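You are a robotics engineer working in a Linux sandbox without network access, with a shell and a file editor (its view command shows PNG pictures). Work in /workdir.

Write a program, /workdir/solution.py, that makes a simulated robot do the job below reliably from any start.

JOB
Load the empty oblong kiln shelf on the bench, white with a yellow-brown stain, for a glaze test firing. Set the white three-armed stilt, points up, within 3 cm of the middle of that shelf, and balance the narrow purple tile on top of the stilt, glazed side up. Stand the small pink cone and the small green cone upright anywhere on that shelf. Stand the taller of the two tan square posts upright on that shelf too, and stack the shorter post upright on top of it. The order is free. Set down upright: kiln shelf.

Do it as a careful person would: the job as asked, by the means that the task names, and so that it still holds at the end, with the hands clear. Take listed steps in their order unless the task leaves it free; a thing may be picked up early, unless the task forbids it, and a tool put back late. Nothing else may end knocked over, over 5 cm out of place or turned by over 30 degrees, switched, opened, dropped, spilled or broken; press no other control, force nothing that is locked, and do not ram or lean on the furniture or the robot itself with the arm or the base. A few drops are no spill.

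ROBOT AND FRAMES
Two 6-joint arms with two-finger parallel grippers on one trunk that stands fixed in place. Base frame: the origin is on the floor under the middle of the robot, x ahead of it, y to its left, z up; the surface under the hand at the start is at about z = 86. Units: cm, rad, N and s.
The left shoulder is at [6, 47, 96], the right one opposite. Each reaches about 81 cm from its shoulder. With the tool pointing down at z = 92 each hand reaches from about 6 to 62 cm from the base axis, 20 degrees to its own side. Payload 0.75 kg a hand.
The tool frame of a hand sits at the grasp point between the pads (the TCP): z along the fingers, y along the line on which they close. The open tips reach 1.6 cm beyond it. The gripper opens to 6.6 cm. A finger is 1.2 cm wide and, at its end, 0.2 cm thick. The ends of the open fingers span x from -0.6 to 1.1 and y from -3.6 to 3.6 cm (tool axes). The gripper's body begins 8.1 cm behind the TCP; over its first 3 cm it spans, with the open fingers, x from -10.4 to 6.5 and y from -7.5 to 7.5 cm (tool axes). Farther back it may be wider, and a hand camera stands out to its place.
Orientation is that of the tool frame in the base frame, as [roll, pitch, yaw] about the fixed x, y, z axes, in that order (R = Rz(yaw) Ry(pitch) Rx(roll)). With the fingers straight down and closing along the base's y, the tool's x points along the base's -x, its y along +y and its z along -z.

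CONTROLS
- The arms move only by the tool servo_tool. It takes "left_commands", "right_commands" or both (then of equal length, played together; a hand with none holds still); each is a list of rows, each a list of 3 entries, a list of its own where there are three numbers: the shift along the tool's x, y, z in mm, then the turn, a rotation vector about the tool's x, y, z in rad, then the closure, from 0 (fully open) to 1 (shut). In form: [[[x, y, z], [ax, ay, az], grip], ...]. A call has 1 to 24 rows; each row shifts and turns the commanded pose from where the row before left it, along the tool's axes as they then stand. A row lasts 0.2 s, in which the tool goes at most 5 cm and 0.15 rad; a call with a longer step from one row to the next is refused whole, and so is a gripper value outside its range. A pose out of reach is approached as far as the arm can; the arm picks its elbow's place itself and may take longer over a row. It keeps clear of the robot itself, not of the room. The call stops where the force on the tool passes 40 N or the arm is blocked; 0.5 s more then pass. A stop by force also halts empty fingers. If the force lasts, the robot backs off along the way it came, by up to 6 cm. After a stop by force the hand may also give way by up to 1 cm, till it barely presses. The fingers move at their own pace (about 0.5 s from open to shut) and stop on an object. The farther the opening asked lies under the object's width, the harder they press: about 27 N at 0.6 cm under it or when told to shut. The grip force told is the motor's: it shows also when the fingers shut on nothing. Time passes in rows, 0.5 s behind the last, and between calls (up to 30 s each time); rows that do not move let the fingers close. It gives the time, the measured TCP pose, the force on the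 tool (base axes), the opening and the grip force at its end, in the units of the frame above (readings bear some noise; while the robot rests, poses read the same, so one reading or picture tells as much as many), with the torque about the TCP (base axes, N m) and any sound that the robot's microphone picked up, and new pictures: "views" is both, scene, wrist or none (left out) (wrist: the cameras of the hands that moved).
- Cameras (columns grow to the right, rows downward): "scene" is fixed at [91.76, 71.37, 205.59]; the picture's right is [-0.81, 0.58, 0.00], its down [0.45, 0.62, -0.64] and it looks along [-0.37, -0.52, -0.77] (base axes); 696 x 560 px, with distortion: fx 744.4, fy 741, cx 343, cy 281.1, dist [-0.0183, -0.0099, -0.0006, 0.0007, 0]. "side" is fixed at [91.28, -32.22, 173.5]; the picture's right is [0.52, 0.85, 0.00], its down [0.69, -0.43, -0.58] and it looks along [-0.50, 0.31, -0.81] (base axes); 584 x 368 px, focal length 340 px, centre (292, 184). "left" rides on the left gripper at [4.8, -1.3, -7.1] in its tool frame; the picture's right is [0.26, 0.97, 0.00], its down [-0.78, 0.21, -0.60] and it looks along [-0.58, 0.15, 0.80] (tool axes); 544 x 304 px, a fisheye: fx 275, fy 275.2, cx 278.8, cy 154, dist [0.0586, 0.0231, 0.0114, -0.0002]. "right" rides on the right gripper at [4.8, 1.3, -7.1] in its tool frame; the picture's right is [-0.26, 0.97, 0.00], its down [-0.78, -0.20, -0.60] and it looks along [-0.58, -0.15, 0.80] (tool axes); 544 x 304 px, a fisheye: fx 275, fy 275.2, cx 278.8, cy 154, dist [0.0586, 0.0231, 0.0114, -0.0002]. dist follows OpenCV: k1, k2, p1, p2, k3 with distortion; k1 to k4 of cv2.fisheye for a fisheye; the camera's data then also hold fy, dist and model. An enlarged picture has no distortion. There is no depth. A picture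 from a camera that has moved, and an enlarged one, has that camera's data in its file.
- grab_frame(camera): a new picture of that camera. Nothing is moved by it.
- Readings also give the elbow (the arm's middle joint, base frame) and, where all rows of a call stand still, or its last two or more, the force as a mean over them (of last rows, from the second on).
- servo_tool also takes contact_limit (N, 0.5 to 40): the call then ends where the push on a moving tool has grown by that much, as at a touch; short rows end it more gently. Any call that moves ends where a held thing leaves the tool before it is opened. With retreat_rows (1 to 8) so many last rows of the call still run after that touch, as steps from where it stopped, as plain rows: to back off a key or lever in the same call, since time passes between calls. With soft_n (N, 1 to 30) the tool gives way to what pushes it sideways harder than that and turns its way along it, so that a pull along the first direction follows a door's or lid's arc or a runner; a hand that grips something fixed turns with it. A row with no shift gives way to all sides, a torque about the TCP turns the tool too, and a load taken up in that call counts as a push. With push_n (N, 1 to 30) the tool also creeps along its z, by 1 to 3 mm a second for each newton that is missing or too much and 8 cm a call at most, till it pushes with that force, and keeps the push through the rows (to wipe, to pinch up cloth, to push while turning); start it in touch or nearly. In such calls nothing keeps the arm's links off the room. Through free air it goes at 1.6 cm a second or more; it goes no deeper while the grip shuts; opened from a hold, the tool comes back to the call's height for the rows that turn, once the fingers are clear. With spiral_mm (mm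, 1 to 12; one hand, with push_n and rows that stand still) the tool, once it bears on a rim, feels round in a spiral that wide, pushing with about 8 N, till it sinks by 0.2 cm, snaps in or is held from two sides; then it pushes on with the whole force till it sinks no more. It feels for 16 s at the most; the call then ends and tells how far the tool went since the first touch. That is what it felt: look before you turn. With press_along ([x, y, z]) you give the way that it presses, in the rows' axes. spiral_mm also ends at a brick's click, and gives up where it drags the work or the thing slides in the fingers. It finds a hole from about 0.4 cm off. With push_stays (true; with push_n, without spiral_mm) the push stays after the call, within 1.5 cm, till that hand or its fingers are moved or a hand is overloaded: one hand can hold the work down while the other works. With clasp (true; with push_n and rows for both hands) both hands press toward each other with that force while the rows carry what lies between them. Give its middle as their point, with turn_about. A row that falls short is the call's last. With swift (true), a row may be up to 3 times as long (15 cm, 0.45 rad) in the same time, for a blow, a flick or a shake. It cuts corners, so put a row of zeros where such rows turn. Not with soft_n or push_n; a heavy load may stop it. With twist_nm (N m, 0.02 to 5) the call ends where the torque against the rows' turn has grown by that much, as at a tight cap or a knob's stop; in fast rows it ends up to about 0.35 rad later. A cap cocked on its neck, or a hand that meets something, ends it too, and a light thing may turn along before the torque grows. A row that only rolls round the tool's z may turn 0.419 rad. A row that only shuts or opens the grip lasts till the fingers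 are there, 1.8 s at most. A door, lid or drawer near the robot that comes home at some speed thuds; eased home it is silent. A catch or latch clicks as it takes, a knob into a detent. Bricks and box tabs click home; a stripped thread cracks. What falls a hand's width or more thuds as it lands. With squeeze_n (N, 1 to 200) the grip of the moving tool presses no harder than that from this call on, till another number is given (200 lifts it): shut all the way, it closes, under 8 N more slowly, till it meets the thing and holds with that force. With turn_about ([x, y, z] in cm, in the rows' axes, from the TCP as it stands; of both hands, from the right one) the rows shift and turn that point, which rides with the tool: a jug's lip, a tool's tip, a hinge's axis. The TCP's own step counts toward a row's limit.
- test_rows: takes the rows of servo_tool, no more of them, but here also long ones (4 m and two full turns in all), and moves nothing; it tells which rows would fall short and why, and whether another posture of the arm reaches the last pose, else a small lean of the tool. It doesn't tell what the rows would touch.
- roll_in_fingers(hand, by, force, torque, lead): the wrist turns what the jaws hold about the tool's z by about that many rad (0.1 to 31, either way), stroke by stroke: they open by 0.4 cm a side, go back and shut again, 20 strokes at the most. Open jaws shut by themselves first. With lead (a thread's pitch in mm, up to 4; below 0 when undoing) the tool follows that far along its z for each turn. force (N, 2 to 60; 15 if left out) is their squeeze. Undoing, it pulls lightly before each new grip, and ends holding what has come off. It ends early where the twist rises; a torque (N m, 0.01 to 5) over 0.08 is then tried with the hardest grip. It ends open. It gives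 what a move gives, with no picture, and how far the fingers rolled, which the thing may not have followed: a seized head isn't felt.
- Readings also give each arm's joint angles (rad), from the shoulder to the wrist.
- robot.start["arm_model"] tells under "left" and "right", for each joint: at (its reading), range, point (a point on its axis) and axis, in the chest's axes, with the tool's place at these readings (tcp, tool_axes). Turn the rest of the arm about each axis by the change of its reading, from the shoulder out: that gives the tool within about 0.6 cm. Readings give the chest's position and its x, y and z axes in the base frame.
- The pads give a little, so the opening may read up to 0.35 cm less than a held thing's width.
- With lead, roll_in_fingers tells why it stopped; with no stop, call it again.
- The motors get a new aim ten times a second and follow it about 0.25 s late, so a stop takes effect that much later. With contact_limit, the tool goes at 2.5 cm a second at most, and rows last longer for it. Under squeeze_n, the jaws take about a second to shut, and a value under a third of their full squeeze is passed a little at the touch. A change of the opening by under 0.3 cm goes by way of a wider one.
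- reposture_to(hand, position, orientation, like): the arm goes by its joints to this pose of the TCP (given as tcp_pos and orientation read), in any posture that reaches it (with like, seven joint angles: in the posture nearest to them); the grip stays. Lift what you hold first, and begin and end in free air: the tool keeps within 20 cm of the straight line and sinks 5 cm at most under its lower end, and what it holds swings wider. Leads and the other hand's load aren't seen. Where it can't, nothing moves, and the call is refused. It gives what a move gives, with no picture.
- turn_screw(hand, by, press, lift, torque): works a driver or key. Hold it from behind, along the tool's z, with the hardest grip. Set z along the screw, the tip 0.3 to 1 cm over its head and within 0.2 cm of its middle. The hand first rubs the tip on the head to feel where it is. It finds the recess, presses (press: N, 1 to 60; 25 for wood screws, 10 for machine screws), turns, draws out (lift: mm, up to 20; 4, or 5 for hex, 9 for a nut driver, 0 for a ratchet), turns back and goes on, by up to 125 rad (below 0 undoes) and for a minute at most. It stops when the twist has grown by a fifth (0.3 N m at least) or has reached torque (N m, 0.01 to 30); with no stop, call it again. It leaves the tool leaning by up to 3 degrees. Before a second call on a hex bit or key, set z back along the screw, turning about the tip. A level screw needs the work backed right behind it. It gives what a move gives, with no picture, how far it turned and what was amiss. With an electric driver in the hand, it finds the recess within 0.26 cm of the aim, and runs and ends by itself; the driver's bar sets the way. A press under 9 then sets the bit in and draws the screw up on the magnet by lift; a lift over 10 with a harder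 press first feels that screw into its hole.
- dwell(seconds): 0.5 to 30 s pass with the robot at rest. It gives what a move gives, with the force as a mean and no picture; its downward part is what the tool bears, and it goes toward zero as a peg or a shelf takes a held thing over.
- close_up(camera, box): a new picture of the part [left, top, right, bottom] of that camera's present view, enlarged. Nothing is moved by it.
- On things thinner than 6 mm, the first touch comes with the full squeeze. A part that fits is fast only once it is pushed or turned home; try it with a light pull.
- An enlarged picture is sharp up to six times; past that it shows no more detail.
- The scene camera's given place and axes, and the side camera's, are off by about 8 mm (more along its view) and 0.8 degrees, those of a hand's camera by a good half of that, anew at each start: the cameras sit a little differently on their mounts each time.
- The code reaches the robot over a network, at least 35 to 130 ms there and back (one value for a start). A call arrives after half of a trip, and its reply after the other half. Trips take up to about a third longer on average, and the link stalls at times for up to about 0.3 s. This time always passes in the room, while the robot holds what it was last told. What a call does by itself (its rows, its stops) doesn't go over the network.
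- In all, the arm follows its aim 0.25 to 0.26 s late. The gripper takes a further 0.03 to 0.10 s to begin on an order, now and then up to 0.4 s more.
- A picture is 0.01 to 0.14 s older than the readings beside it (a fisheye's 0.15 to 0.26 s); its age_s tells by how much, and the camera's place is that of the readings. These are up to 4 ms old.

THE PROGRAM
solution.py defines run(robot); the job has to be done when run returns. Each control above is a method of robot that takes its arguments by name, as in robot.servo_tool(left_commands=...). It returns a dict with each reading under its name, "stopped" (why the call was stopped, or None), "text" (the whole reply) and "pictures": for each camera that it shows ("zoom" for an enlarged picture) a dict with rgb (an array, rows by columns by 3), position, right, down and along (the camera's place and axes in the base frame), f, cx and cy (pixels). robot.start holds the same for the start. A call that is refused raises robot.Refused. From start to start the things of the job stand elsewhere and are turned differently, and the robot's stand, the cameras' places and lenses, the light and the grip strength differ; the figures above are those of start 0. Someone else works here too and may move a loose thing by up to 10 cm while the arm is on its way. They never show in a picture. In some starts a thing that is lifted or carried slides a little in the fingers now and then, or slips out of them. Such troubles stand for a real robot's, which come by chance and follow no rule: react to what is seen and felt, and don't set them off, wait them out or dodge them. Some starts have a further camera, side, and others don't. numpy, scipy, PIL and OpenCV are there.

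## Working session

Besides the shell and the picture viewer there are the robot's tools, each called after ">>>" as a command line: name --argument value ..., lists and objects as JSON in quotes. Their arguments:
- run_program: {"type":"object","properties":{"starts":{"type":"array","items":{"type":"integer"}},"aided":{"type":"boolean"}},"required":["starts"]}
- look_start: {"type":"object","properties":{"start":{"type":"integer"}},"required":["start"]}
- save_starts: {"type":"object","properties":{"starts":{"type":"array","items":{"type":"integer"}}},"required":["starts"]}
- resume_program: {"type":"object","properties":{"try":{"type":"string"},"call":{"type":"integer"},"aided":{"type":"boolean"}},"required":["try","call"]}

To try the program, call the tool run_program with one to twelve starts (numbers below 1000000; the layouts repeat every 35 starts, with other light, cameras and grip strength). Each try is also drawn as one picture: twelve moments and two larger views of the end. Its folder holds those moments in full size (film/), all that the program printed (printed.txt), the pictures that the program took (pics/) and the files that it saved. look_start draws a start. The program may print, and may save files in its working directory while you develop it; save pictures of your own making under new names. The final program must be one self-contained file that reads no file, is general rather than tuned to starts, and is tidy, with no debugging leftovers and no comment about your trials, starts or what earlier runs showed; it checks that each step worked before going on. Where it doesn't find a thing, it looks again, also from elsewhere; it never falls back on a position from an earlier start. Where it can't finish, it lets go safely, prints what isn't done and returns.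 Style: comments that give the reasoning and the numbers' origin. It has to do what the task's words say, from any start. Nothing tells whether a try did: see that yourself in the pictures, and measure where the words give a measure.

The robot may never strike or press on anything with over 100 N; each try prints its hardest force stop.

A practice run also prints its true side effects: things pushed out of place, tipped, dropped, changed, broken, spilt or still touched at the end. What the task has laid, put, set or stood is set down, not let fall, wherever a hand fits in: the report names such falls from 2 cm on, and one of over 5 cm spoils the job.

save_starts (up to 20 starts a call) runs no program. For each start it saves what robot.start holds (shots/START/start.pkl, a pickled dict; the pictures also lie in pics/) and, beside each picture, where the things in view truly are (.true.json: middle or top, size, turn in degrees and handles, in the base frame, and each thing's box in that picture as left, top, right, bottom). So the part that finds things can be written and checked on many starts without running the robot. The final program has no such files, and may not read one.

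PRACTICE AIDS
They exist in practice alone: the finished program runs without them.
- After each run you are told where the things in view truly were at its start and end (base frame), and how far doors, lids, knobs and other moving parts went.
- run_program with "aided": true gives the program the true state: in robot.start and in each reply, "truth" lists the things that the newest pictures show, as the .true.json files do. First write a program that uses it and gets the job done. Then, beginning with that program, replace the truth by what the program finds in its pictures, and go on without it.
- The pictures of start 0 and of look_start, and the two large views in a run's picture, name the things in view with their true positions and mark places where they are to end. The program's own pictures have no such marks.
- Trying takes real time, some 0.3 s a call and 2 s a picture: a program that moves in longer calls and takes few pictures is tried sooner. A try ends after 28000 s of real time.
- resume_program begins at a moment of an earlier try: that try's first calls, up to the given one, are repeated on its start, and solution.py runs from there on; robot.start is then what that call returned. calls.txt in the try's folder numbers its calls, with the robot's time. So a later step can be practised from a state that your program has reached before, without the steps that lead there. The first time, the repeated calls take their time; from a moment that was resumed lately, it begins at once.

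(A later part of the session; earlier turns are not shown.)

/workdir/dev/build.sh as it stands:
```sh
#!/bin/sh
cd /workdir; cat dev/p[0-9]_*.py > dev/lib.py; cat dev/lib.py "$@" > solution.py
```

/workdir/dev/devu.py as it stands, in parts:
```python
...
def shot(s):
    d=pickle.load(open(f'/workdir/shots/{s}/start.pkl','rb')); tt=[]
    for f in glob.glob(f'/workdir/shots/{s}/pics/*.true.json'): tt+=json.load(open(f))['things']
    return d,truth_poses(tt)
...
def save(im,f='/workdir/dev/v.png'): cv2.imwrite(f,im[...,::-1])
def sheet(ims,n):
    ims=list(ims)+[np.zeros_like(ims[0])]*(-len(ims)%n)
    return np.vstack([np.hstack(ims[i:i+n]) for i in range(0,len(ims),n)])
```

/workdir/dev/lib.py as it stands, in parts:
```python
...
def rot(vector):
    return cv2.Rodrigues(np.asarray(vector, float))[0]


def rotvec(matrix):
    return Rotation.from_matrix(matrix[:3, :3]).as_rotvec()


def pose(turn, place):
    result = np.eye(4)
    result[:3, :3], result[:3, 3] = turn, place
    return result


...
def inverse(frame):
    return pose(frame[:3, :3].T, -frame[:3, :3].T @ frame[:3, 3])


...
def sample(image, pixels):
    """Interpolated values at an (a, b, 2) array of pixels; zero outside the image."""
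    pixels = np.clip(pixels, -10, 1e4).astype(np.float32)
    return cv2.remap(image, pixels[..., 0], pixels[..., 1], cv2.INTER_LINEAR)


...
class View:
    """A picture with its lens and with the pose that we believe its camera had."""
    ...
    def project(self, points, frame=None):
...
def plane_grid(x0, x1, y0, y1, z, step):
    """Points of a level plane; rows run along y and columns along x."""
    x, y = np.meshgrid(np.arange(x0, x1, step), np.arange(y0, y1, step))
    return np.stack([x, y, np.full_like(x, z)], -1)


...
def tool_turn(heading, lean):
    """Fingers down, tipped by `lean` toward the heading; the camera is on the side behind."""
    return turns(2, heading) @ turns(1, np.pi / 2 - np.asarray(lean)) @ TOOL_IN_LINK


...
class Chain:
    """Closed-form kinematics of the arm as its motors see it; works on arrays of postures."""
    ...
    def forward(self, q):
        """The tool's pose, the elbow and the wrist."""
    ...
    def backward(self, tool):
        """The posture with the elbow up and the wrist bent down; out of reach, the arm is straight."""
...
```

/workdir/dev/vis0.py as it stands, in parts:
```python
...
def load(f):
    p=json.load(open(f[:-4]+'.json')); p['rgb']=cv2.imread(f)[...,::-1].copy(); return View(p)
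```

```bash
cd /workdir && cat dev/devu.py dev/exp2.py dev/kin.py dev/an8.py dev/an9.py
```

```text
import sys; sys.path.insert(0,'/workdir/dev')
from lib import *
import pickle,time,json,glob
np.set_printoptions(precision=2,suppress=True,linewidth=170)
NAMES={'kiln stilt':'stilt','liner tile':'tile','firing cone':'pink cone','guard cone':'green cone','kiln post':'tall post','short kiln post':'short post'}
def truth_poses(things):
    o={}
    for t in things:
        if t['name']=='half kiln shelf' and 'top' in t: o['shelf']=flat_pose(*t['top'][:2],86,t['yaw']*DEG)
        if t['name'] in NAMES:
            F=flat_pose(*t['centre'][:2],t['foot_top_z'][0],t['yaw']*DEG)
            if t['name']=='kiln stilt': F=F@flat_pose(-0.59,0,0,0)
            o[NAMES[t['name']]]=F
    return o
def shot(s):
    d=pickle.load(open(f'/workdir/shots/{s}/start.pkl','rb')); tt=[]
    for f in glob.glob(f'/workdir/shots/{s}/pics/*.true.json'): tt+=json.load(open(f))['things']
    return d,truth_poses(tt)
def draw(view,shape,frame,im,col=(0,255,0)):
    p=view.project(apply(frame,shape.points[shape.visible(apply(inverse(frame),view.frame[:3,3]))]))
    for q in p.clip(-1e4,1e4): cv2.circle(im,(int(q[0]*8),int(q[1]*8)),6,col,-1,cv2.LINE_AA,3)
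def u8(v): return np.ascontiguousarray(v.rgb.clip(0,255).astype(np.uint8))
def save(im,f='/workdir/dev/v.png'): cv2.imwrite(f,im[...,::-1])
def sheet(ims,n):
    ims=list(ims)+[np.zeros_like(ims[0])]*(-len(ims)%n)
    return np.vstack([np.hstack(ims[i:i+n]) for i in range(0,len(ims),n)])
def run(robot):
    rng=np.random.default_rng(int(robot.start['pictures']['scene']['position'][0]*100))
    log=[]; st=robot.start; t0=time.time()
    cmd={h:read_pose(st,h) for h in ('left','right')}
    K={h:Kin(st,h) for h in cmd}
    def go(h,T,g=0.0):
        rows=rows_between(cmd[h],T,g)+[[[0,0,0],[0,0,0],g]]*2
        for i in range(0,len(rows),24):
            r=robot.servo_tool(**{h+'_commands':rows[i:i+24]})
            if r['stopped']: print('stopped',r['stopped'])
        cmd[h]=T
        return r
    truth=st['truth']
    shelf=[t for t in truth if 'top' in t][0]
    def park(o,sy):
        go(o,pose(cmd[o][:3,:3],np.r_[cmd[o][:2,3],max(112,cmd[o][2,3])]))
        go(o,pose(tool_R(sy*1.0),[22,sy*70,114]))
    park('left',1); park('right',-1)
    tiles={}
    for cam in ('scene',):
        full=robot.grab_frame(camera=cam)['pictures'][cam]; H,W=full['rgb'].shape[:2]
        tiles[cam]=[full]+[robot.close_up(camera=cam,box=[int(i*(W-240)/2),int(j*(H-194)/2),int(i*(W-240)/2)+240,int(j*(H-194)/2)+194])['pictures']['zoom'] for i in range(3) for j in range(3)]
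    def rec(h,r,prev):
        z=robot.close_up(camera=h,box=[60,0,484,304])['pictures']['zoom']
        log.append(dict(h=h,cmd=cmd[h],prev=prev,r={k:v for k,v in r.items() if k not in('pictures','truth')},pic=z))
    obst=[np.array(t['centre'][:2]) for t in truth if 'post' in t['name']]
    for h,o,sy in (('left','right',1),('right','left',-1)):
        sh=np.array([6,47*sy,0.]); n=0; tries=0
        while n<9 and tries<3000:
            far=n>=5; tries+=1
            if far: xy=np.array(shelf['top'][:2])+rng.normal(0,1,2)*[5,7]+[-3,sy*5]; z=102; lean=rng.uniform(0.1,0.7)
            else: xy=np.array([rng.uniform(28,46),shelf['top'][1]-8+sy*rng.uniform(-8,32)]); z=102; lean=rng.uniform(0,0.6)*(n%2)
            az=np.arctan2(xy[1]-sh[1],xy[0]-sh[0])
            hd=az+rng.uniform(-1,1)*(0.4 if far else 1.8)
            T=pose(tool_R(hd,lean),[*xy,z])
            q=K[h].ik(T,[np.abs(az)*np.sign(-sy*az),0.3,1.0,0,1.5,0])
            if q is None or q[2]<0.25 or abs(q[3])>1.5 or abs(q[5])>2.3: continue
            body=T[:3,3]-T[:3,2]*10
            if min(np.linalg.norm(body[:2]-p) for p in obst)<15 or min(np.linalg.norm(xy-p) for p in obst)<8: continue
            prev=cmd[h]
            go(h,pose(T[:3,:3],T[:3,3]+[0,0,3]))
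            r=go(h,T); n+=1; rec(h,r,prev)
            prev=cmd[h]; r=go(h,pose(T[:3,:3],[*xy,97]),0.0 if n%3 else 0.7); rec(h,r,prev)
            if n%2: 
                prev=cmd[h]; r=go(h,pose(T[:3,:3],[*xy,96.0 if not far else 95]+T[:3,1]*1.0),0.0); rec(h,r,prev)
            go(h,pose(T[:3,:3],T[:3,3]+[0,0,3]))
        park(h,sy)
    pickle.dump(dict(start=st,log=log,tiles=tiles),open('log.pkl','wb'))
    print('real',time.time()-t0)
import numpy as np, pickle, time
from scipy.spatial.transform import Rotation as Ro
def rotv(v): return Ro.from_rotvec(v).as_matrix()
def pose(R,p):
    T=np.eye(4); T[:3,:3]=R; T[:3,3]=p; return T
def read_pose(r,h): return pose(Ro.from_euler('xyz',r[h+'_orientation']).as_matrix(),r[h+'_tcp_pos'])
def tool_R(heading,lean=0.0):
    return rotv([0,0,heading])@rotv([0,-lean,0])@np.diag([-1.,1,-1])
J=[0,1,3,4,5,6]
class Kin:
    def __init__(s,start,h):
        m=start['arm_model'][h]; c=np.array(start['chest position'])
        s.at=np.array(m['at'])[J]; s.rng=np.array(m['range'])[J]
        s.pt=np.array(m['point'])[J]+c; s.ax=np.array(m['axis'])[J]; s.ax/=np.linalg.norm(s.ax,axis=1)[:,None]
        s.T0=pose(Ro.from_matrix(np.array(m['tool_axes']).T).as_matrix(),np.array(m['tcp'])+c)
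    def fk(s,q,full=False):
        T=np.eye(4); P=[];A=[];Ts=[]
        for i in range(6):
            P.append(T[:3,:3]@s.pt[i]+T[:3,3]); A.append(T[:3,:3]@s.ax[i])
            R=rotv(s.ax[i]*(q[i]-s.at[i])); T=T@pose(R,s.pt[i]-R@s.pt[i]); Ts.append(T)
        T=T@s.T0
        return (T,np.array(P),np.array(A)) if full else T
    def ik(s,T,q):
        q=np.array(q,float)
        for it in range(60):
            Tc,P,A=s.fk(q,True)
            e=np.r_[T[:3,3]-Tc[:3,3],20*Ro.from_matrix(T[:3,:3]@Tc[:3,:3].T).as_rotvec()]
            if np.abs(e).max()<1e-3: return q
            Jm=np.vstack([np.cross(A,Tc[:3,3]-P).T,20*A.T])
            d=np.linalg.solve(Jm.T@Jm+0.5*np.eye(6),Jm.T@e)
            q=np.clip(q+d*min(1,0.4/np.abs(d).max()),s.rng[:,0],s.rng[:,1])
        return None
def rows_between(A,B,grip,step=3.0,turn=0.12):
    rv=Ro.from_matrix(A[:3,:3].T@B[:3,:3]).as_rotvec(); d=B[:3,3]-A[:3,3]
    n=max(1,int(np.ceil(max(np.linalg.norm(d)/step,np.linalg.norm(rv)/turn))))
    return [[(10*(A[:3,:3]@rotv(rv*i/n)).T@d/n).tolist(),(rv/n).tolist(),grip] for i in range(n)]
from devu import *
cv2.setNumThreads(1)
for s in map(int,sys.argv[1:]):
    D=pickle.load(open(f'runs/006_start{s}/log.pkl','rb')); v=pickle.load(open(f'dev/st{s}.pkl','rb'))
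    F,q=fit_shelf(v,find_shelf(v),level=True)
    sil=silhouette(v,SHAPES['shelf'],F)
    M=PlaneMap(v,np.eye(4),(24,100,-80,80),86,bare_wood(v)&v.usable&~grow(sil,4))
    S=PlaneMap(v,F,(-23.8,23.8,-11.7,11.7),2.2,v.usable)
    out=[]
    for k,L in enumerate(D['log']):
        w=View(L['pic']); g=w.frame.copy(); w.usable=grow(blur(w.rgb.max(-1),1)>62,-3); t=time.time()
        C=locate_camera(w,[(M,np.eye(4),lambda w:w.usable&~grow(silhouette(w,SHAPES['shelf'],F),4)),(S,F,lambda w:w.usable)],F,[],[1.5,1.5,1,.05,.05,.05])
        h=L['h']; r=L['r']; Tr=pose(Rotation.from_euler('xyz',r[h+'_orientation']).as_matrix(),r[h+'_tcp_pos'])
        if C is None: print(s,k,h[0],'fail',getattr(w,'stat',0)); continue
        Tt=w.frame@inverse(g)@Tr; e=difference(Tt,Tr)
        if len(sys.argv)==2: print(s,k,h[0],Tr[:3,3].round(),e[:3],'tool',(Tr[:3,:3].T@e[3:]/DEG).round(1),'sd',np.sqrt(np.diag(C)[[0,2]]).round(2),w.stat[:3],round(w.stat[3],2),round(time.time()-t,1))
        out.append(dict(h=h,k=k,q=np.array(r[h+'_joint angles'])[[0,1,3,4,5,6]],Tr=Tr,cam=w.frame,camr=g,C=C,F=r[h+'_force'],M=r[h+'_moment'],cmd=L['cmd']))
    pickle.dump(dict(out=out,start={k:v for k,v in D['start'].items() if k!='pictures'}),open(f'dev/loc{s}.pkl','wb'))
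from devu import *
from kin import Kin
from scipy.optimize import least_squares
def grav(K,q):
    T,P,A=K.fk(q,True)
    pts=[(1,(P[1]+P[2])/2,0.8),(2,(P[2]+P[3])/2,0.35),(3,(P[3]+P[4])/2,0.45),(4,P[5],0.15),(5,T[:3,3]-T[:3,2]*11-T[:3,0]*1.0,0.7)]
    return np.array([sum(np.cross(p-P[j],[0,0,-9.81*m/100])@A[j] for i,p,m in pts if i>=j) for j in range(6)])
for s in map(int,sys.argv[1:]):
    D=pickle.load(open(f'dev/loc{s}.pkl','rb'))
    for h in ('left','right'):
        O=[o for o in D['out'] if o['h']==h]
        if len(O)<12: continue
        K=Kin(D['start'],h); G=np.array([grav(K,o['q']) for o in O])
        def res(x,mode):
            R=[]
            for o,g in zip(O,G):
                dq=x[:6].copy()
                if mode>0: dq[1:5]+=x[16:20]*g[1:5]
                if mode>1: dq[1:6]+=x[20:25]*np.tanh(g[1:6]/np.array([.1,.1,.02,.02,.01]))
                T=K.fk(o['q']+dq)@inverse(K.fk(o['q']))@o['Tr']
                T=flat_pose(*x[12:16])@T
                cam=nudged(inverse(o['Tr'])@o['camr'],x[6:12]); e=difference(o['cam'],T@cam)
                R.append(np.r_[e[:3],e[3:]/DEG])
            return np.array(R)
        sp=np.r_[[.05]*6,[.4]*3,[.008]*3,1.5,1.5,.2,.015,[.1]*4,[.03]*5]
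        for mode in (0,1,2):
            so=least_squares(lambda x:np.r_[(res(x,mode)/[.1,.1,.1,.2,.2,.2]).ravel(),x/sp],np.zeros(25),loss='soft_l1')
            r=res(so.x,mode); x=so.x
            print(s,h[0],mode,'rms',np.sqrt((r**2).mean(0)),'off',(x[:6]/DEG).round(1),'c',(x[16:20]/DEG).round(2),'b',(x[20:25]/DEG).round(1))
        if len(sys.argv)==2:
            for o,g,e in zip(O,G,r): print(o['k'],e,'g',g[1:],'q',o['q'])
```

View /workdir/start0/pics/000_scene.png

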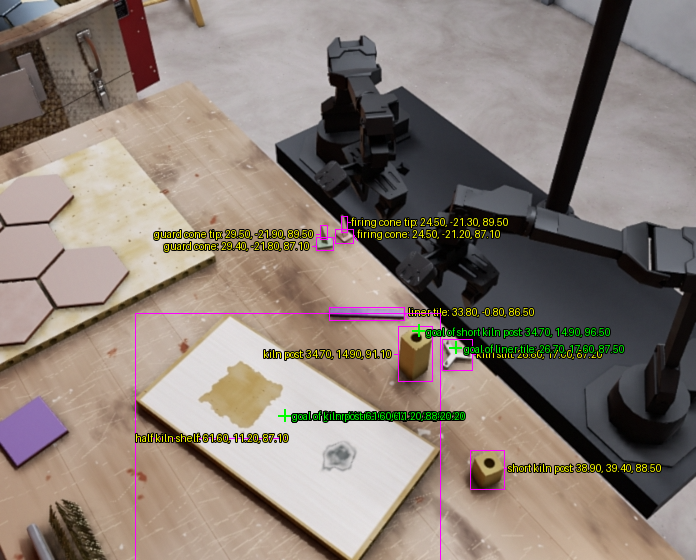

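View /workdir/start0/pics/000_left.png

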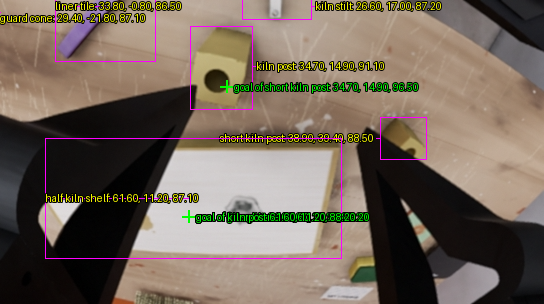

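```bash
cd /workdir && cat > dev/top.py <<'E'
from devu import *
ims=[]
for s in map(int,sys.argv[1:]):
    d,T=shot(s); v=View(d['pictures']['scene'])
    g=plane_grid(10,100,-75,75,86,0.33)
    im=sample(v.rgb,v.project(g)).astype(np.uint8)
    im=np.ascontiguousarray(im.transpose(1,0,2)[::-1,::-1])
    cv2.putText(im,str(s),(5,20),0,0.7,(0,255,255),2)
    ims.append(im)
save(sheet(ims,4))
E
python dev/top.py 0 1 2 3 4 5 6 7 8 9 10 11 12 13 14 15 16 17 18 19; python -c "
import pickle,numpy as np
d=pickle.load(open('/workdir/shots/0/start.pkl','rb'))
for h in ('left','right'):
  print(np.round(d['arm_model'][h]['range'],2).tolist())
import json
print([t['name'] for t in json.load(open('/workdir/shots/0/pics/000_scene.true.json'))['things']])
"
```

```text
[[-3.05, 3.05], [-1.82, 1.22], [0.0, 0.0], [0.03, 3.11], [-3.05, 3.05], [-1.83, 2.2], [-3.05, 3.05]]
[[-3.05, 3.05], [-1.82, 1.22], [0.0, 0.0], [0.03, 3.11], [-3.05, 3.05], [-1.83, 2.2], [-3.05, 3.05]]
['kiln stilt', 'half kiln shelf', 'liner tile', 'firing cone', 'guard cone', 'kiln post', 'short kiln post', 'firing cone tip', 'guard cone tip', 'half kiln shelf']
```

View /workdir/dev/v.png

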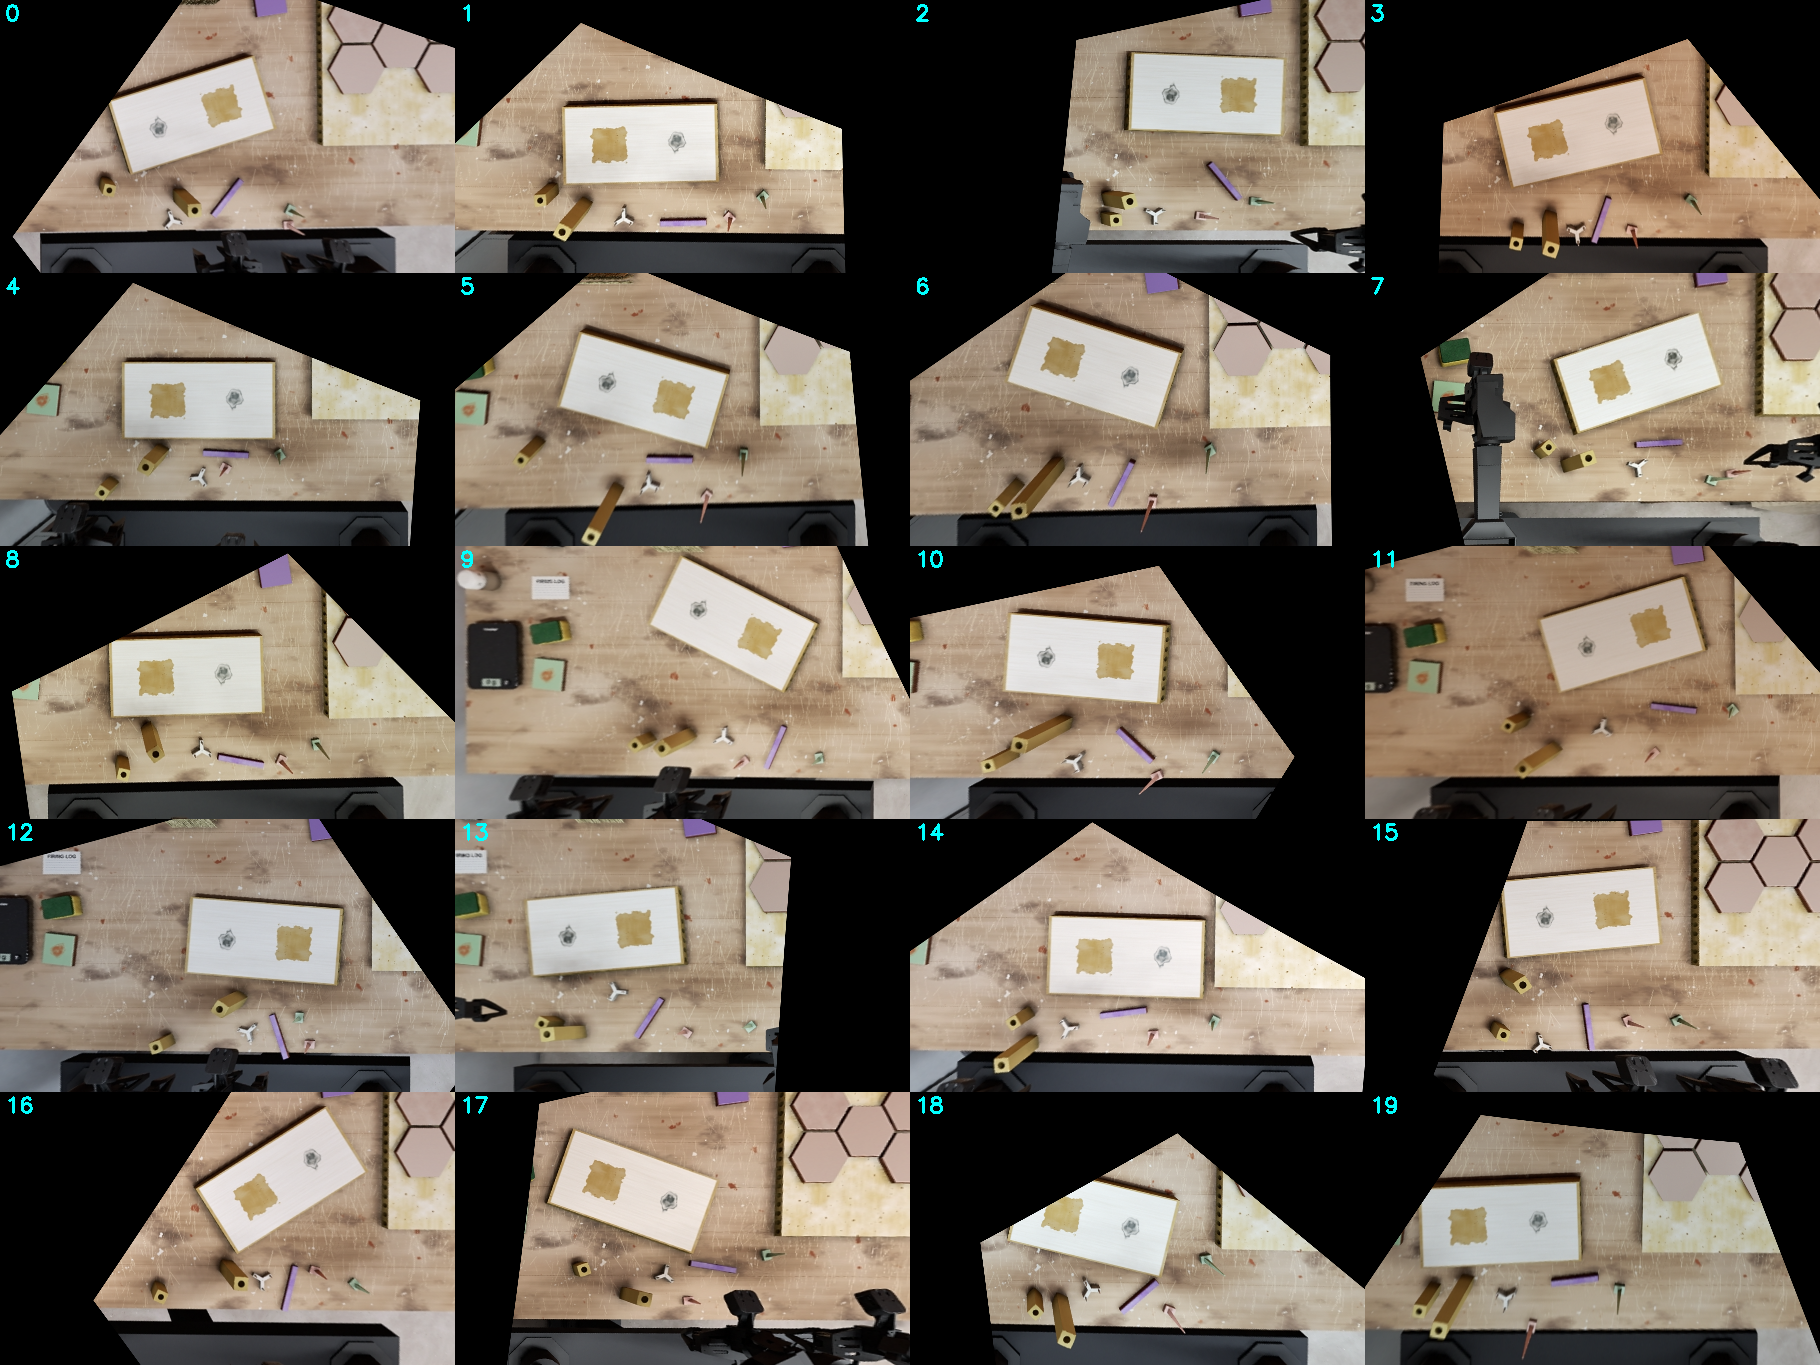

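```bash
cd /workdir && cat > dev/exp3.py <<'E'
import pickle,time
def read_pose(r,h): return pose(Rotation.from_euler('xyz',r[h+'_orientation']).as_matrix(),r[h+'_tcp_pos'])
def run(robot):
    st=robot.start; t0=time.time()
    C={h:Chain(st['arm_model'][h],st['chest position']) for h in ('left','right')}
    told={h:read_pose(st,h) for h in C}; aim={h:C[h].backward(told[h]) for h in C}
    def goq(h,q,g=0.0,still=2):
        A=C[h].forward(np.linspace(aim[h],q,50))[0]
        L=max(np.linalg.norm(np.diff(A[:,:3,3],axis=0),axis=1).sum()/3.5,sum(np.linalg.norm(rotvec(inverse(a)@b)) for a,b in zip(A,A[1:]))/0.11)
        rows=[]
        for qq in np.linspace(aim[h],q,int(L)+2)[1:]:
            T=C[h].forward(qq)[0]; D=inverse(told[h])@T; told[h]=T
            rows.append([(10*D[:3,3]).tolist(),rotvec(D).tolist(),g])
        rows+=[[[0,0,0],[0,0,0],g]]*still; aim[h]=np.array(q)
        for i in range(0,len(rows),24):
            r=robot.servo_tool(**{h+'_commands':rows[i:i+24]})
            if r['stopped'] or 'reach' in r['text']: print('stopped',r['stopped'],'reach' in r['text'])
        return r
    def go(h,T,g=0.0,still=2): return goq(h,C[h].backward(T),g,still)
    for h,sy in (('left',1),('right',-1)):
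        go(h,pose(told[h][:3,:3],np.r_[told[h][:2,3],max(112,told[h][2,3])]))
        go(h,pose(tool_turn(sy*1.0,0),[22,sy*70,114]))
    full=robot.grab_frame(camera='scene')['pictures']['scene']; H,W=full['rgb'].shape[:2]
    tiles=[full]+[robot.close_up(camera='scene',box=[int(i*(W-240)/2),int(j*(H-194)/2),int(i*(W-240)/2)+240,int(j*(H-194)/2)+194])['pictures']['zoom'] for i in range(3) for j in range(3)]
    V=View(full); log=[]; fr=[]; hands=[]
    strip=lambda r:{k:v for k,v in r.items() if k not in('pictures','truth')}
    def rec(h,r):
        log.append(dict(h=h,r=strip(r),pic=robot.close_up(camera=h,box=[60,0,484,304])['pictures']['zoom']))
    h='left' if st['truth'][[t['name'] for t in st['truth']].index('half kiln shelf')].get('top',[0,1])[1]>0 else 'left'
    sy=1; sh=C[h].shoulder
    for rad,lean,hd,z,g in ((30,0,0,104,0),(45,0,1.2,103,0.3),(55,0,-1.2,103,0.6),(50,0.7,0,102,0),(64,0.5,0.3,102,1.0),(72,0.75,0,102,0),(40,0.5,-0.8,104,0)):
        az=-0.65; T=pose(tool_turn(az+hd,lean),[sh[0]+rad*np.cos(az),sh[1]+rad*np.sin(az),z]); q0=C[h].backward(T)
        print(rad,lean,q0.round(2))
        r=goq(h,q0,g); rec(h,r)
        s=np.array([1,-1,1,1,1,1.])
        for d,still in [(0.07,2),(-0.035,2)]+[(x,0) for x in (-0.025,-0.015,-0.005,0.005,0.015,0.02,0.025,0.028,0.031,0.04)]+[(0.04,3),(0.0,0),(0.0,3)]:
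            r=goq(h,q0+s*d,g,still); fr.append(dict(rad=rad,lean=lean,d=d,aim=aim[h].copy(),q=C[h].backward(read_pose(r,h)),r=strip(r)))
    eye=V.frame[:3,3]; P=np.array([50,12,106.]); d=eye-P; d/=np.linalg.norm(d)
    hd=np.arctan2(d[1],d[0]); lean=np.arcsin(d[2]); print('view',hd,lean)
    for roll,g in ((0,0),(0,0.7),(0.78,0),(1.57,0),(1.57,0.7),(2.3,0),(-0.78,0),(-1.57,0)):
        T=pose(tool_turn(hd,lean)@rot([0,0,roll]),P); q=C[h].backward(T)
        if abs(q[5])>2.9 or abs(q[3])>2.9 or q[4]>2.1: print('skip',q); continue
        r=goq(h,q,g,4); rec(h,r); Tr=read_pose(r,h)
        c=V.project(Tr[:3,3]-Tr[:3,2]*7); c2=V.project(Tr[:3,3]-Tr[:3,2]*2)
        b=lambda c,w:[int(np.clip(c[0]-w,0,W-2*w)),int(np.clip(c[1]-w,0,H-2*w)),int(np.clip(c[0]-w,0,W-2*w))+2*w,int(np.clip(c[1]-w,0,H-2*w))+2*w]
        hands.append(dict(r=strip(r),k=len(log)-1,pics=[robot.close_up(camera='scene',box=b(cc,w))['pictures']['zoom'] for cc,w in ((c,110),(c2,50))]))
    pickle.dump(dict(start=st,log=log,tiles=tiles,fr=fr,hands=hands),open('log.pkl','wb'))
    print('real',time.time()-t0)
E
dev/build.sh dev/exp3.py; cd dev; python -c "
from devu import *
for s in range(35):
    d,T=shot(s); print(s,np.round(d['pictures']['scene']['position']).tolist(),end='; ')
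"
```

```text
0 [92.0, 71.0, 206.0]; 1 [92.0, -17.0, 162.0]; 2 [45.0, 72.0, 184.0]; 3 [102.0, 18.0, 165.0]; 4 [83.0, -19.0, 174.0]; 5 [116.0, -26.0, 153.0]; 6 [117.0, -41.0, 149.0]; 7 [17.0, 64.0, 179.0]; 8 [118.0, 46.0, 191.0]; 9 [71.0, -78.0, 180.0]; 10 [85.0, -63.0, 154.0]; 11 [82.0, -69.0, 173.0]; 12 [69.0, -58.0, 178.0]; 13 [35.0, -57.0, 181.0]; 14 [83.0, -38.0, 168.0]; 15 [68.0, 65.0, 168.0]; 16 [92.0, 43.0, 182.0]; 17 [46.0, 65.0, 174.0]; 18 [105.0, 39.0, 155.0]; 19 [125.0, -10.0, 152.0]; 20 [123.0, 46.0, 161.0]; 21 [121.0, -24.0, 156.0]; 22 [80.0, 71.0, 160.0]; 23 [108.0, -61.0, 201.0]; 24 [86.0, 44.0, 181.0]; 25 [130.0, 33.0, 158.0]; 26 [84.0, -41.0, 177.0]; 27 [60.0, 65.0, 173.0]; 28 [93.0, 71.0, 162.0]; 29 [115.0, -20.0, 160.0]; 30 [100.0, -49.0, 156.0]; 31 [9.0, 46.0, 183.0]; 32 [99.0, 17.0, 179.0]; 33 [59.0, 78.0, 155.0]; 34 [80.0, -51.0, 152.0]; 
```

>>> run_program --starts '[5,19,20,32]' --aided true

```text
start 5: the program ran to its end; ended at 164 s after 166 calls; force stops 0; side effects: none; picture: runs/007_start5/film.png
truly, at the start (base frame, cm): kiln stilt middle [30.8, 8.9, 87.2], turned -112.0 degrees; half kiln shelf top [63.0, 10.3, 88.2], turned 73.0 degrees; liner tile middle [38.8, 2.8, 86.5], turned -92.0 degrees; firing cone middle [26.4, -9.2, 87.1], turned 142.0 degrees; guard cone middle [40.0, -21.6, 87.1], turned 174.0 degrees; kiln post middle [28.4, 20.7, 91.1], turned 61.0 degrees; short kiln post middle [44.6, 46.0, 88.5], turned 148.0 degrees; firing cone tip middle [26.3, -9.2, 89.5], turned to 0.0 degrees (shut 0.0, open 95.0); guard cone tip middle [39.9, -21.6, 89.5], turned to 0.0 degrees (shut 0.0, open 95.0); half kiln shelf middle [63.0, 10.3, 87.1], turned 73.0 degrees
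truly, at the end (base frame, cm): kiln stilt middle [30.8, 8.9, 87.2], turned -112.0 degrees; half kiln shelf top [63.0, 10.3, 88.2], turned 73.0 degrees; liner tile middle [38.8, 2.8, 86.5], turned -92.0 degrees; firing cone middle [26.4, -9.2, 87.1], turned 142.0 degrees; guard cone middle [40.0, -21.6, 87.1], turned 174.0 degrees; kiln post middle [28.4, 20.7, 91.1], turned 61.0 degrees; short kiln post middle [44.6, 46.0, 88.5], turned 148.0 degrees; half kiln shelf middle [63.0, 10.3, 87.1], turned 73.0 degrees; firing cone tip middle [26.3, -9.2, 89.5], turned to 0.0 degrees (shut 0.0, open 95.0); guard cone tip middle [39.9, -21.6, 89.5], turned to 0.0 degrees (shut 0.0, open 95.0)
truly, parts that move: firing cone tip turns from 0 (shut) to 95 (open) degrees: 0 at the start, 0 to 0 on the way, 0 at the end; guard cone tip turns from 0 (shut) to 95 (open) degrees: 0 at the start, 0 to 0 on the way, 0 at the end; kitchen scale tare button slides from 0 (shut) to 2 (open) mm: -0 at the start, -0 to -0 on the way, -0 at the end
30 0 [ 0.65 -0.19  1.85  0.    1.48 -0.  ]
45 0 [ 0.65  0.32  1.24 -0.    1.58  1.2 ]
55 0 [ 0.65  0.92  0.2   0.    2.03 -1.2 ]
stopped None True
50 0.7 [ 0.65  0.08  1.77  0.    0.6  -0.  ]
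64 0.5 [ 0.7   0.81  0.53 -0.17  1.34  0.35]
72 0.75 [ 0.65  1.04  0.2  -0.    1.16 -0.  ]
40 0.5 [ 0.45 -0.05  1.78  0.46  1.17 -1.13]
view -0.5280555093911163 0.5493823959573751
real 206.9196333885193

start 19: the program ran to its end; ended at 161 s after 166 calls; force stops 0; side effects: none; picture: runs/007_start19/film.png
truly, at the start (base frame, cm): kiln stilt middle [34.9, 24.3, 87.2], turned 59.0 degrees; half kiln shelf top [59.4, 25.3, 88.2], turned -87.0 degrees; liner tile middle [40.1, 2.0, 86.5], turned -83.0 degrees; firing cone middle [25.1, 15.6, 87.1], turned 167.0 degrees; guard cone middle [37.0, -12.4, 87.1], turned 82.0 degrees; kiln post middle [39.0, 36.8, 91.1], turned 169.0 degrees; short kiln post middle [36.6, 47.1, 88.5], turned 81.0 degrees; square tile middle [57.0, 62.0, 86.5], turned -96.0 degrees; firing cone tip middle [25.0, 15.6, 89.5], turned to 0.0 degrees (shut 0.0, open 95.0); half kiln shelf middle [59.4, 25.3, 87.1], turned -87.0 degrees; sponge middle [71.0, 60.0, 87.6]; guard cone tip middle [37.1, -12.3, 89.5], turned to 0.0 degrees (shut 0.0, open 95.0)
truly, at the end (base frame, cm): kiln stilt middle [34.9, 24.3, 87.2], turned 59.0 degrees; half kiln shelf top [59.4, 25.3, 88.2], turned -87.0 degrees; liner tile middle [40.1, 2.0, 86.5], turned -83.0 degrees; firing cone middle [25.1, 15.6, 87.1], turned 167.0 degrees; guard cone middle [37.0, -12.4, 87.1], turned 82.0 degrees; kiln post middle [39.0, 36.8, 91.1], turned 169.0 degrees; short kiln post middle [36.6, 47.1, 88.5], turned 81.0 degrees; half kiln shelf middle [59.4, 25.3, 87.1], turned -87.0 degrees; firing cone tip middle [25.0, 15.6, 89.5], turned to 0.0 degrees (shut 0.0, open 95.0); guard cone tip middle [37.1, -12.3, 89.5], turned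 to 0.0 degrees (shut 0.0, open 95.0)
truly, parts that move: firing cone tip turns from 0 (shut) to 95 (open) degrees: 0 at the start, 0 to 0 on the way, 0 at the end; guard cone tip turns from 0 (shut) to 95 (open) degrees: 0 at the start, 0 to 0 on the way, 0 at the end
30 0 [ 0.65 -0.19  1.85  0.    1.48 -0.  ]
45 0 [ 0.65  0.32  1.24 -0.    1.58  1.2 ]
55 0 [ 0.65  0.92  0.2   0.    2.03 -1.2 ]
stopped None True
stopped None True
50 0.7 [ 0.65  0.08  1.77  0.    0.6  -0.  ]
64 0.5 [ 0.7   0.81  0.53 -0.17  1.34  0.35]
72 0.75 [ 0.65  1.04  0.2  -0.    1.16  0.  ]
40 0.5 [ 0.45 -0.05  1.78  0.46  1.17 -1.13]
view -0.2890645421422968 0.528952473151097
real 201.63360166549683

start 20: the program ran to its end; ended at 167 s after 166 calls; force stops 1, the hardest at 40 N; side effects: none; picture: runs/007_start20/film.png
truly, at the start (base frame, cm): kiln stilt middle [37.1, -18.8, 87.2], turned 151.0 degrees; half kiln shelf top [67.9, -23.0, 88.2], turned 108.0 degrees; liner tile middle [37.3, -34.4, 86.5], turned 126.0 degrees; firing cone middle [27.0, -35.9, 87.1], turned -35.0 degrees; guard cone middle [35.1, -54.1, 87.1], turned -107.0 degrees; kiln post middle [27.2, -9.2, 91.1], turned 67.0 degrees; short kiln post middle [43.4, 12.1, 88.5], turned -84.0 degrees; firing cone tip middle [27.1, -35.9, 89.5], turned to 0.0 degrees (shut 0.0, open 95.0); square tile middle [57.0, 47.0, 86.5], turned -96.0 degrees; kitchen scale tare button middle [54.4, 59.5, 87.9], slid to -0.0 (shut 0.0, open 0.2); guard cone tip middle [35.1, -54.2, 89.5], turned to 0.0 degrees (shut 0.0, open 95.0); kitchen scale middle [63.0, 65.0, 86.9], turned -90.0 degrees; sponge middle [71.0, 45.0, 87.6]
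truly, at the end (base frame, cm): kiln stilt middle [37.1, -18.8, 87.2], turned 151.0 degrees; half kiln shelf top [67.9, -23.0, 88.2], turned 108.0 degrees; liner tile middle [37.3, -34.4, 86.5], turned 126.0 degrees; firing cone middle [27.0, -35.9, 87.1], turned -35.0 degrees; guard cone middle [35.1, -54.1, 87.1], turned -107.0 degrees; kiln post middle [27.2, -9.2, 91.1], turned 67.0 degrees; short kiln post middle [43.4, 12.1, 88.5], turned -84.0 degrees; guard cone tip middle [35.1, -54.2, 89.5], turned to 0.0 degrees (shut 0.0, open 95.0); square tile middle [57.0, 47.0, 86.5], turned -96.0 degrees; sponge middle [71.0, 45.0, 87.6]; firing cone tip middle [27.1, -35.9, 89.5], turned to 0.0 degrees (shut 0.0, open 95.0); half kiln shelf middle [67.9, -23.0, 87.1], turned 108.0 degrees
truly, parts that move: firing cone tip turns from 0 (shut) to 95 (open) degrees: 0 at the start, 0 to 0 on the way, 0 at the end; kitchen scale tare button slides from 0 (shut) to 2 (open) mm: -0 at the start, -0 to -0 on the way, -0 at the end; guard cone tip turns from 0 (shut) to 95 (open) degrees: 0 at the start, 0 to 0 on the way, 0 at the end
30 0 [ 0.65 -0.19  1.85  0.    1.48 -0.  ]
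45 0 [ 0.65  0.32  1.24 -0.    1.58  1.2 ]
55 0 [ 0.65  0.92  0.2   0.    2.03 -1.2 ]
stopped None True
50 0.7 [ 0.65  0.08  1.77  0.    0.6  -0.  ]
64 0.5 [ 0.7   0.81  0.53 -0.17  1.34  0.35]
stopped stopped in row 1 (left hand): the force on the tool passed its limit at 40 N (the readings are from after the stop); the commanded pose is now the measured one False
72 0.75 [ 0.65  1.04  0.2  -0.    1.16 -0.  ]
40 0.5 [ 0.45 -0.05  1.78  0.46  1.17 -1.13]
view 0.4413857710255189 0.599588870630593
real 203.15101504325867

start 32: the program ran to its end; ended at 171 s after 163 calls; force stops 0; side effects: none; picture: runs/007_start32/film.png
truly, at the start (base frame, cm): kiln stilt middle [32.3, 8.6, 87.2], turned -61.0 degrees; half kiln shelf top [64.9, 16.6, 88.2], turned 69.0 degrees; liner tile middle [32.4, -0.2, 86.5], turned -21.0 degrees; firing cone middle [25.9, -7.8, 87.1], turned -166.0 degrees; guard cone middle [38.8, -19.3, 87.1], turned 22.0 degrees; kiln post middle [31.2, 28.1, 91.1], turned -97.0 degrees; short kiln post middle [30.2, 35.5, 88.5], turned 138.0 degrees; firing cone tip middle [25.8, -7.8, 89.5], turned to 0.0 degrees (shut 0.0, open 95.0); guard cone tip middle [38.9, -19.3, 89.5], turned to 0.0 degrees (shut 0.0, open 95.0); half kiln shelf middle [64.9, 16.6, 87.1], turned 69.0 degrees
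truly, at the end (base frame, cm): kiln stilt middle [32.3, 8.6, 87.2], turned -61.0 degrees; half kiln shelf top [64.9, 16.6, 88.2], turned 69.0 degrees; liner tile middle [32.4, -0.2, 86.5], turned -21.0 degrees; firing cone middle [25.9, -7.8, 87.1], turned -166.0 degrees; guard cone middle [38.8, -19.3, 87.1], turned 22.0 degrees; kiln post middle [31.2, 28.1, 91.1], turned -97.0 degrees; short kiln post middle [30.2, 35.5, 88.5], turned 138.0 degrees; half kiln shelf middle [64.9, 16.6, 87.1], turned 69.0 degrees; firing cone tip middle [25.8, -7.8, 89.5], turned to 0.0 degrees (shut 0.0, open 95.0); guard cone tip middle [38.9, -19.3, 89.5], turned to 0.0 degrees (shut 0.0, open 95.0)
truly, parts that move: firing cone tip turns from 0 (shut) to 95 (open) degrees: 0 at the start, 0 to 0 on the way, 0 at the end; guard cone tip turns from 0 (shut) to 95 (open) degrees: 0 at the start, 0 to 0 on the way, 0 at the end; kitchen scale tare button slides from 0 (shut) to 2 (open) mm: -0 at the start, -0 to -0 on the way, -0 at the end
30 0 [ 0.65 -0.19  1.85  0.    1.48 -0.  ]
45 0 [ 0.65  0.32  1.24 -0.    1.58  1.2 ]
55 0 [ 0.65  0.92  0.2   0.    2.03 -1.2 ]
stopped None True
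50 0.7 [ 0.65  0.08  1.77  0.    0.59 -0.  ]
64 0.5 [ 0.7   0.8   0.53 -0.17  1.34  0.35]
72 0.75 [ 0.65  1.04  0.2   0.    1.16 -0.  ]
40 0.5 [ 0.45 -0.05  1.78  0.46  1.17 -1.13]
view 0.10295054421226263 0.9706019650484192
skip [ 0.92594262  0.36504082  1.36043168 -0.96243526  1.03836038  2.95334277]
real 206.28869771957397
```

```bash
cd /workdir && cat > dev/an11.py <<'E'
from devu import *
np.set_printoptions(precision=0)
for s in sys.argv[1:]:
    D=pickle.load(open(f'runs/007_start{s}/log.pkl','rb'))
    fr=D['fr']
    for i in (0,1,3,6):
        F=fr[15*i:15*i+15]
        print(s,F[0]['rad'],F[0]['lean'])
        L=np.array([(f['aim']-f['q'])*1000 for f in F]).T
        for j in range(6): print('  ',j,' '.join('%4d'%round(x) for x in L[j]))
print([f['d'] for f in F])
E
python dev/an11.py 5 19
```

```text
5 30 0
   0    5   -1    2    4   -2   -1   -1   -3   -5   -1   -3   -2   -3   -8   -6
   1   -8   11    1   -9  -12  -14  -14  -13  -12  -13  -15  -14  -13   14   12
   2    4  -13   -2    4    3    5    1    2    2    2    5    5    3  -12   -9
   3    7    1    8    2    7    8    4    7    6    6    8    6    6    2    4
   4    1    1    7    8    4    3    9    8    8    6    4    6    6   -2   -1
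   5    4   -3    1    5    0    1    3    1   -8   -2   -2   -2   -1  -10   -8
5 45 0
   0   -1   -3    1    3    0    0    0    2   -1    0   -1    0    0   -3   -3
   1  -28    6   -3  -13  -25  -31  -28  -29  -28  -30  -28  -28  -27    7    7
   2    8   -2    8   10   18   13    9   11    8   10    7    8    7   -3   -2
   3    5    0    5    1    6    8    8    3    8    5    8    9    6   -2    1
   4   -2   -9   -2   -1   -7   -4    0   -2    3   -2    3    4    2  -10   -8
   5    0   -2    2    4    3    2    1    2   -1    1    0    1    1    0    0
5 50 0.7
   0    3    3    8   10    8    9    9    9   10    6    7    8    9   -1    1
   1  -20   10   -2  -11  -21  -24  -27  -27  -24  -22  -23  -23  -22   14   12
   2   -9  -19   -7    1   -2   -7   -6   -3   -5  -11  -10  -11  -13  -25  -22
   3   15    4    5    6   13    9    5    8    3   15   11    9    5    9    8
   4   19   12   19   17   18   24   21   16   16   21   18   25   26   11   12
   5   -7   -1    9   11    4    8   11   10    6   -2   -2    3    8  -11   -8
5 40 0.5
   0    8    5    7   11   11   11    9   10    7    6   10   11   10    6    8
   1  -19   17    7   -4  -13  -15  -16  -15  -16  -15  -13  -18  -17   12   10
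   2  -12  -31  -20  -10  -10  -13  -10  -13   -9  -13  -13   -7   -8  -23  -22
   3    3   -3    7    7    1    1    5    0    4    2    0    4    4   -7   -7
   4   21   17   21   19   19   20   21   24   21   24   26   17   18    7   14
   5   22   10   10   14   19   19   14   20   10   15   20   19   19   13   21
19 30 0
   0   -5   -9   -4   -4    0   -1   -2    1   -4   -1   -3   -3   -2  -11   -9
   1  -20    0  -10  -19  -26  -23  -22  -27  -25  -26  -22  -22  -20    8    8
   2    4    0   10   15   11    9    9   11    8    9    8    8    6  -11  -10
   3   13    6   15   14   11   13   13   10   15   14   16   13    9    5    5
   4    3   -9    1   -2    1    1    2   -1    2    5    3    3    1   -8    0
   5   -8  -13   -6   -5    0    1   -9   -6   -9   -4   -7   -4   -2  -14  -12
19 45 0
   0   -6   -4    1   -1    1   -1   -2   -3   -2   -1   -2   -2   -1  -17  -16
   1  -28   -8  -19  -27  -37  -47  -43  -36  -38  -39  -35  -37  -35    3    4
   2    0   21   28   33   27   25   16    8   11   13    7    6    4  -11  -10
   3   13    3   11   15   13   12   14   15   16   12   15   13   11    9    8
   4    3  -21  -12  -13   -7   -9   -2    0    0   -1    4    6    7   -5   -3
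   5   -8   -3    2    1    1    0    1   -1   -1    0   -1    0    2  -14  -13
19 50 0.7
   0  -16  -18  -12  -12  -14  -18  -18  -20  -19  -19  -19  -16  -16  -24  -21
   1  -17   20    9    0  -10  -14  -14  -14  -16  -13  -14  -11   -9   23   19
   2   10  -13   -6   -1   -3    2    2    0    1    2    5   -1   -3  -17  -12
   3    8    3    3    4    8   18   16   20   20   19   17    9   10    8    8
   4  -26  -19  -11  -21  -15  -20  -21  -17  -18  -18  -27  -20  -18  -25  -25
   5  -24  -19  -10  -11  -14  -33  -28  -34  -33  -30  -31  -21  -22  -34  -28
19 40 0.5
   0  -21  -17  -11  -11   -9  -14  -11  -11  -13  -16  -18  -14  -14  -19  -18
   1  -11   29   18    8   -1   -8   -9   -7   -9  -11  -10  -10   -9   21   21
   2    8  -19   -8   -2   -1    1    4    1    3    6    7    5    3  -10   -9
   3    7    0    4    4    4   11    6    2    4    8    9    4    4   -6   -2
   4  -14  -17   -9  -11  -10   -9  -14  -12  -15  -15  -13  -12  -11  -22  -17
   5  -28  -26  -21  -17  -19  -21  -18  -20  -21  -28  -29  -20  -20  -26  -26
[0.07, -0.035, -0.025, -0.015, -0.005, 0.005, 0.015, 0.02, 0.025, 0.028, 0.031, 0.04, 0.04, 0.0, 0.0]
```

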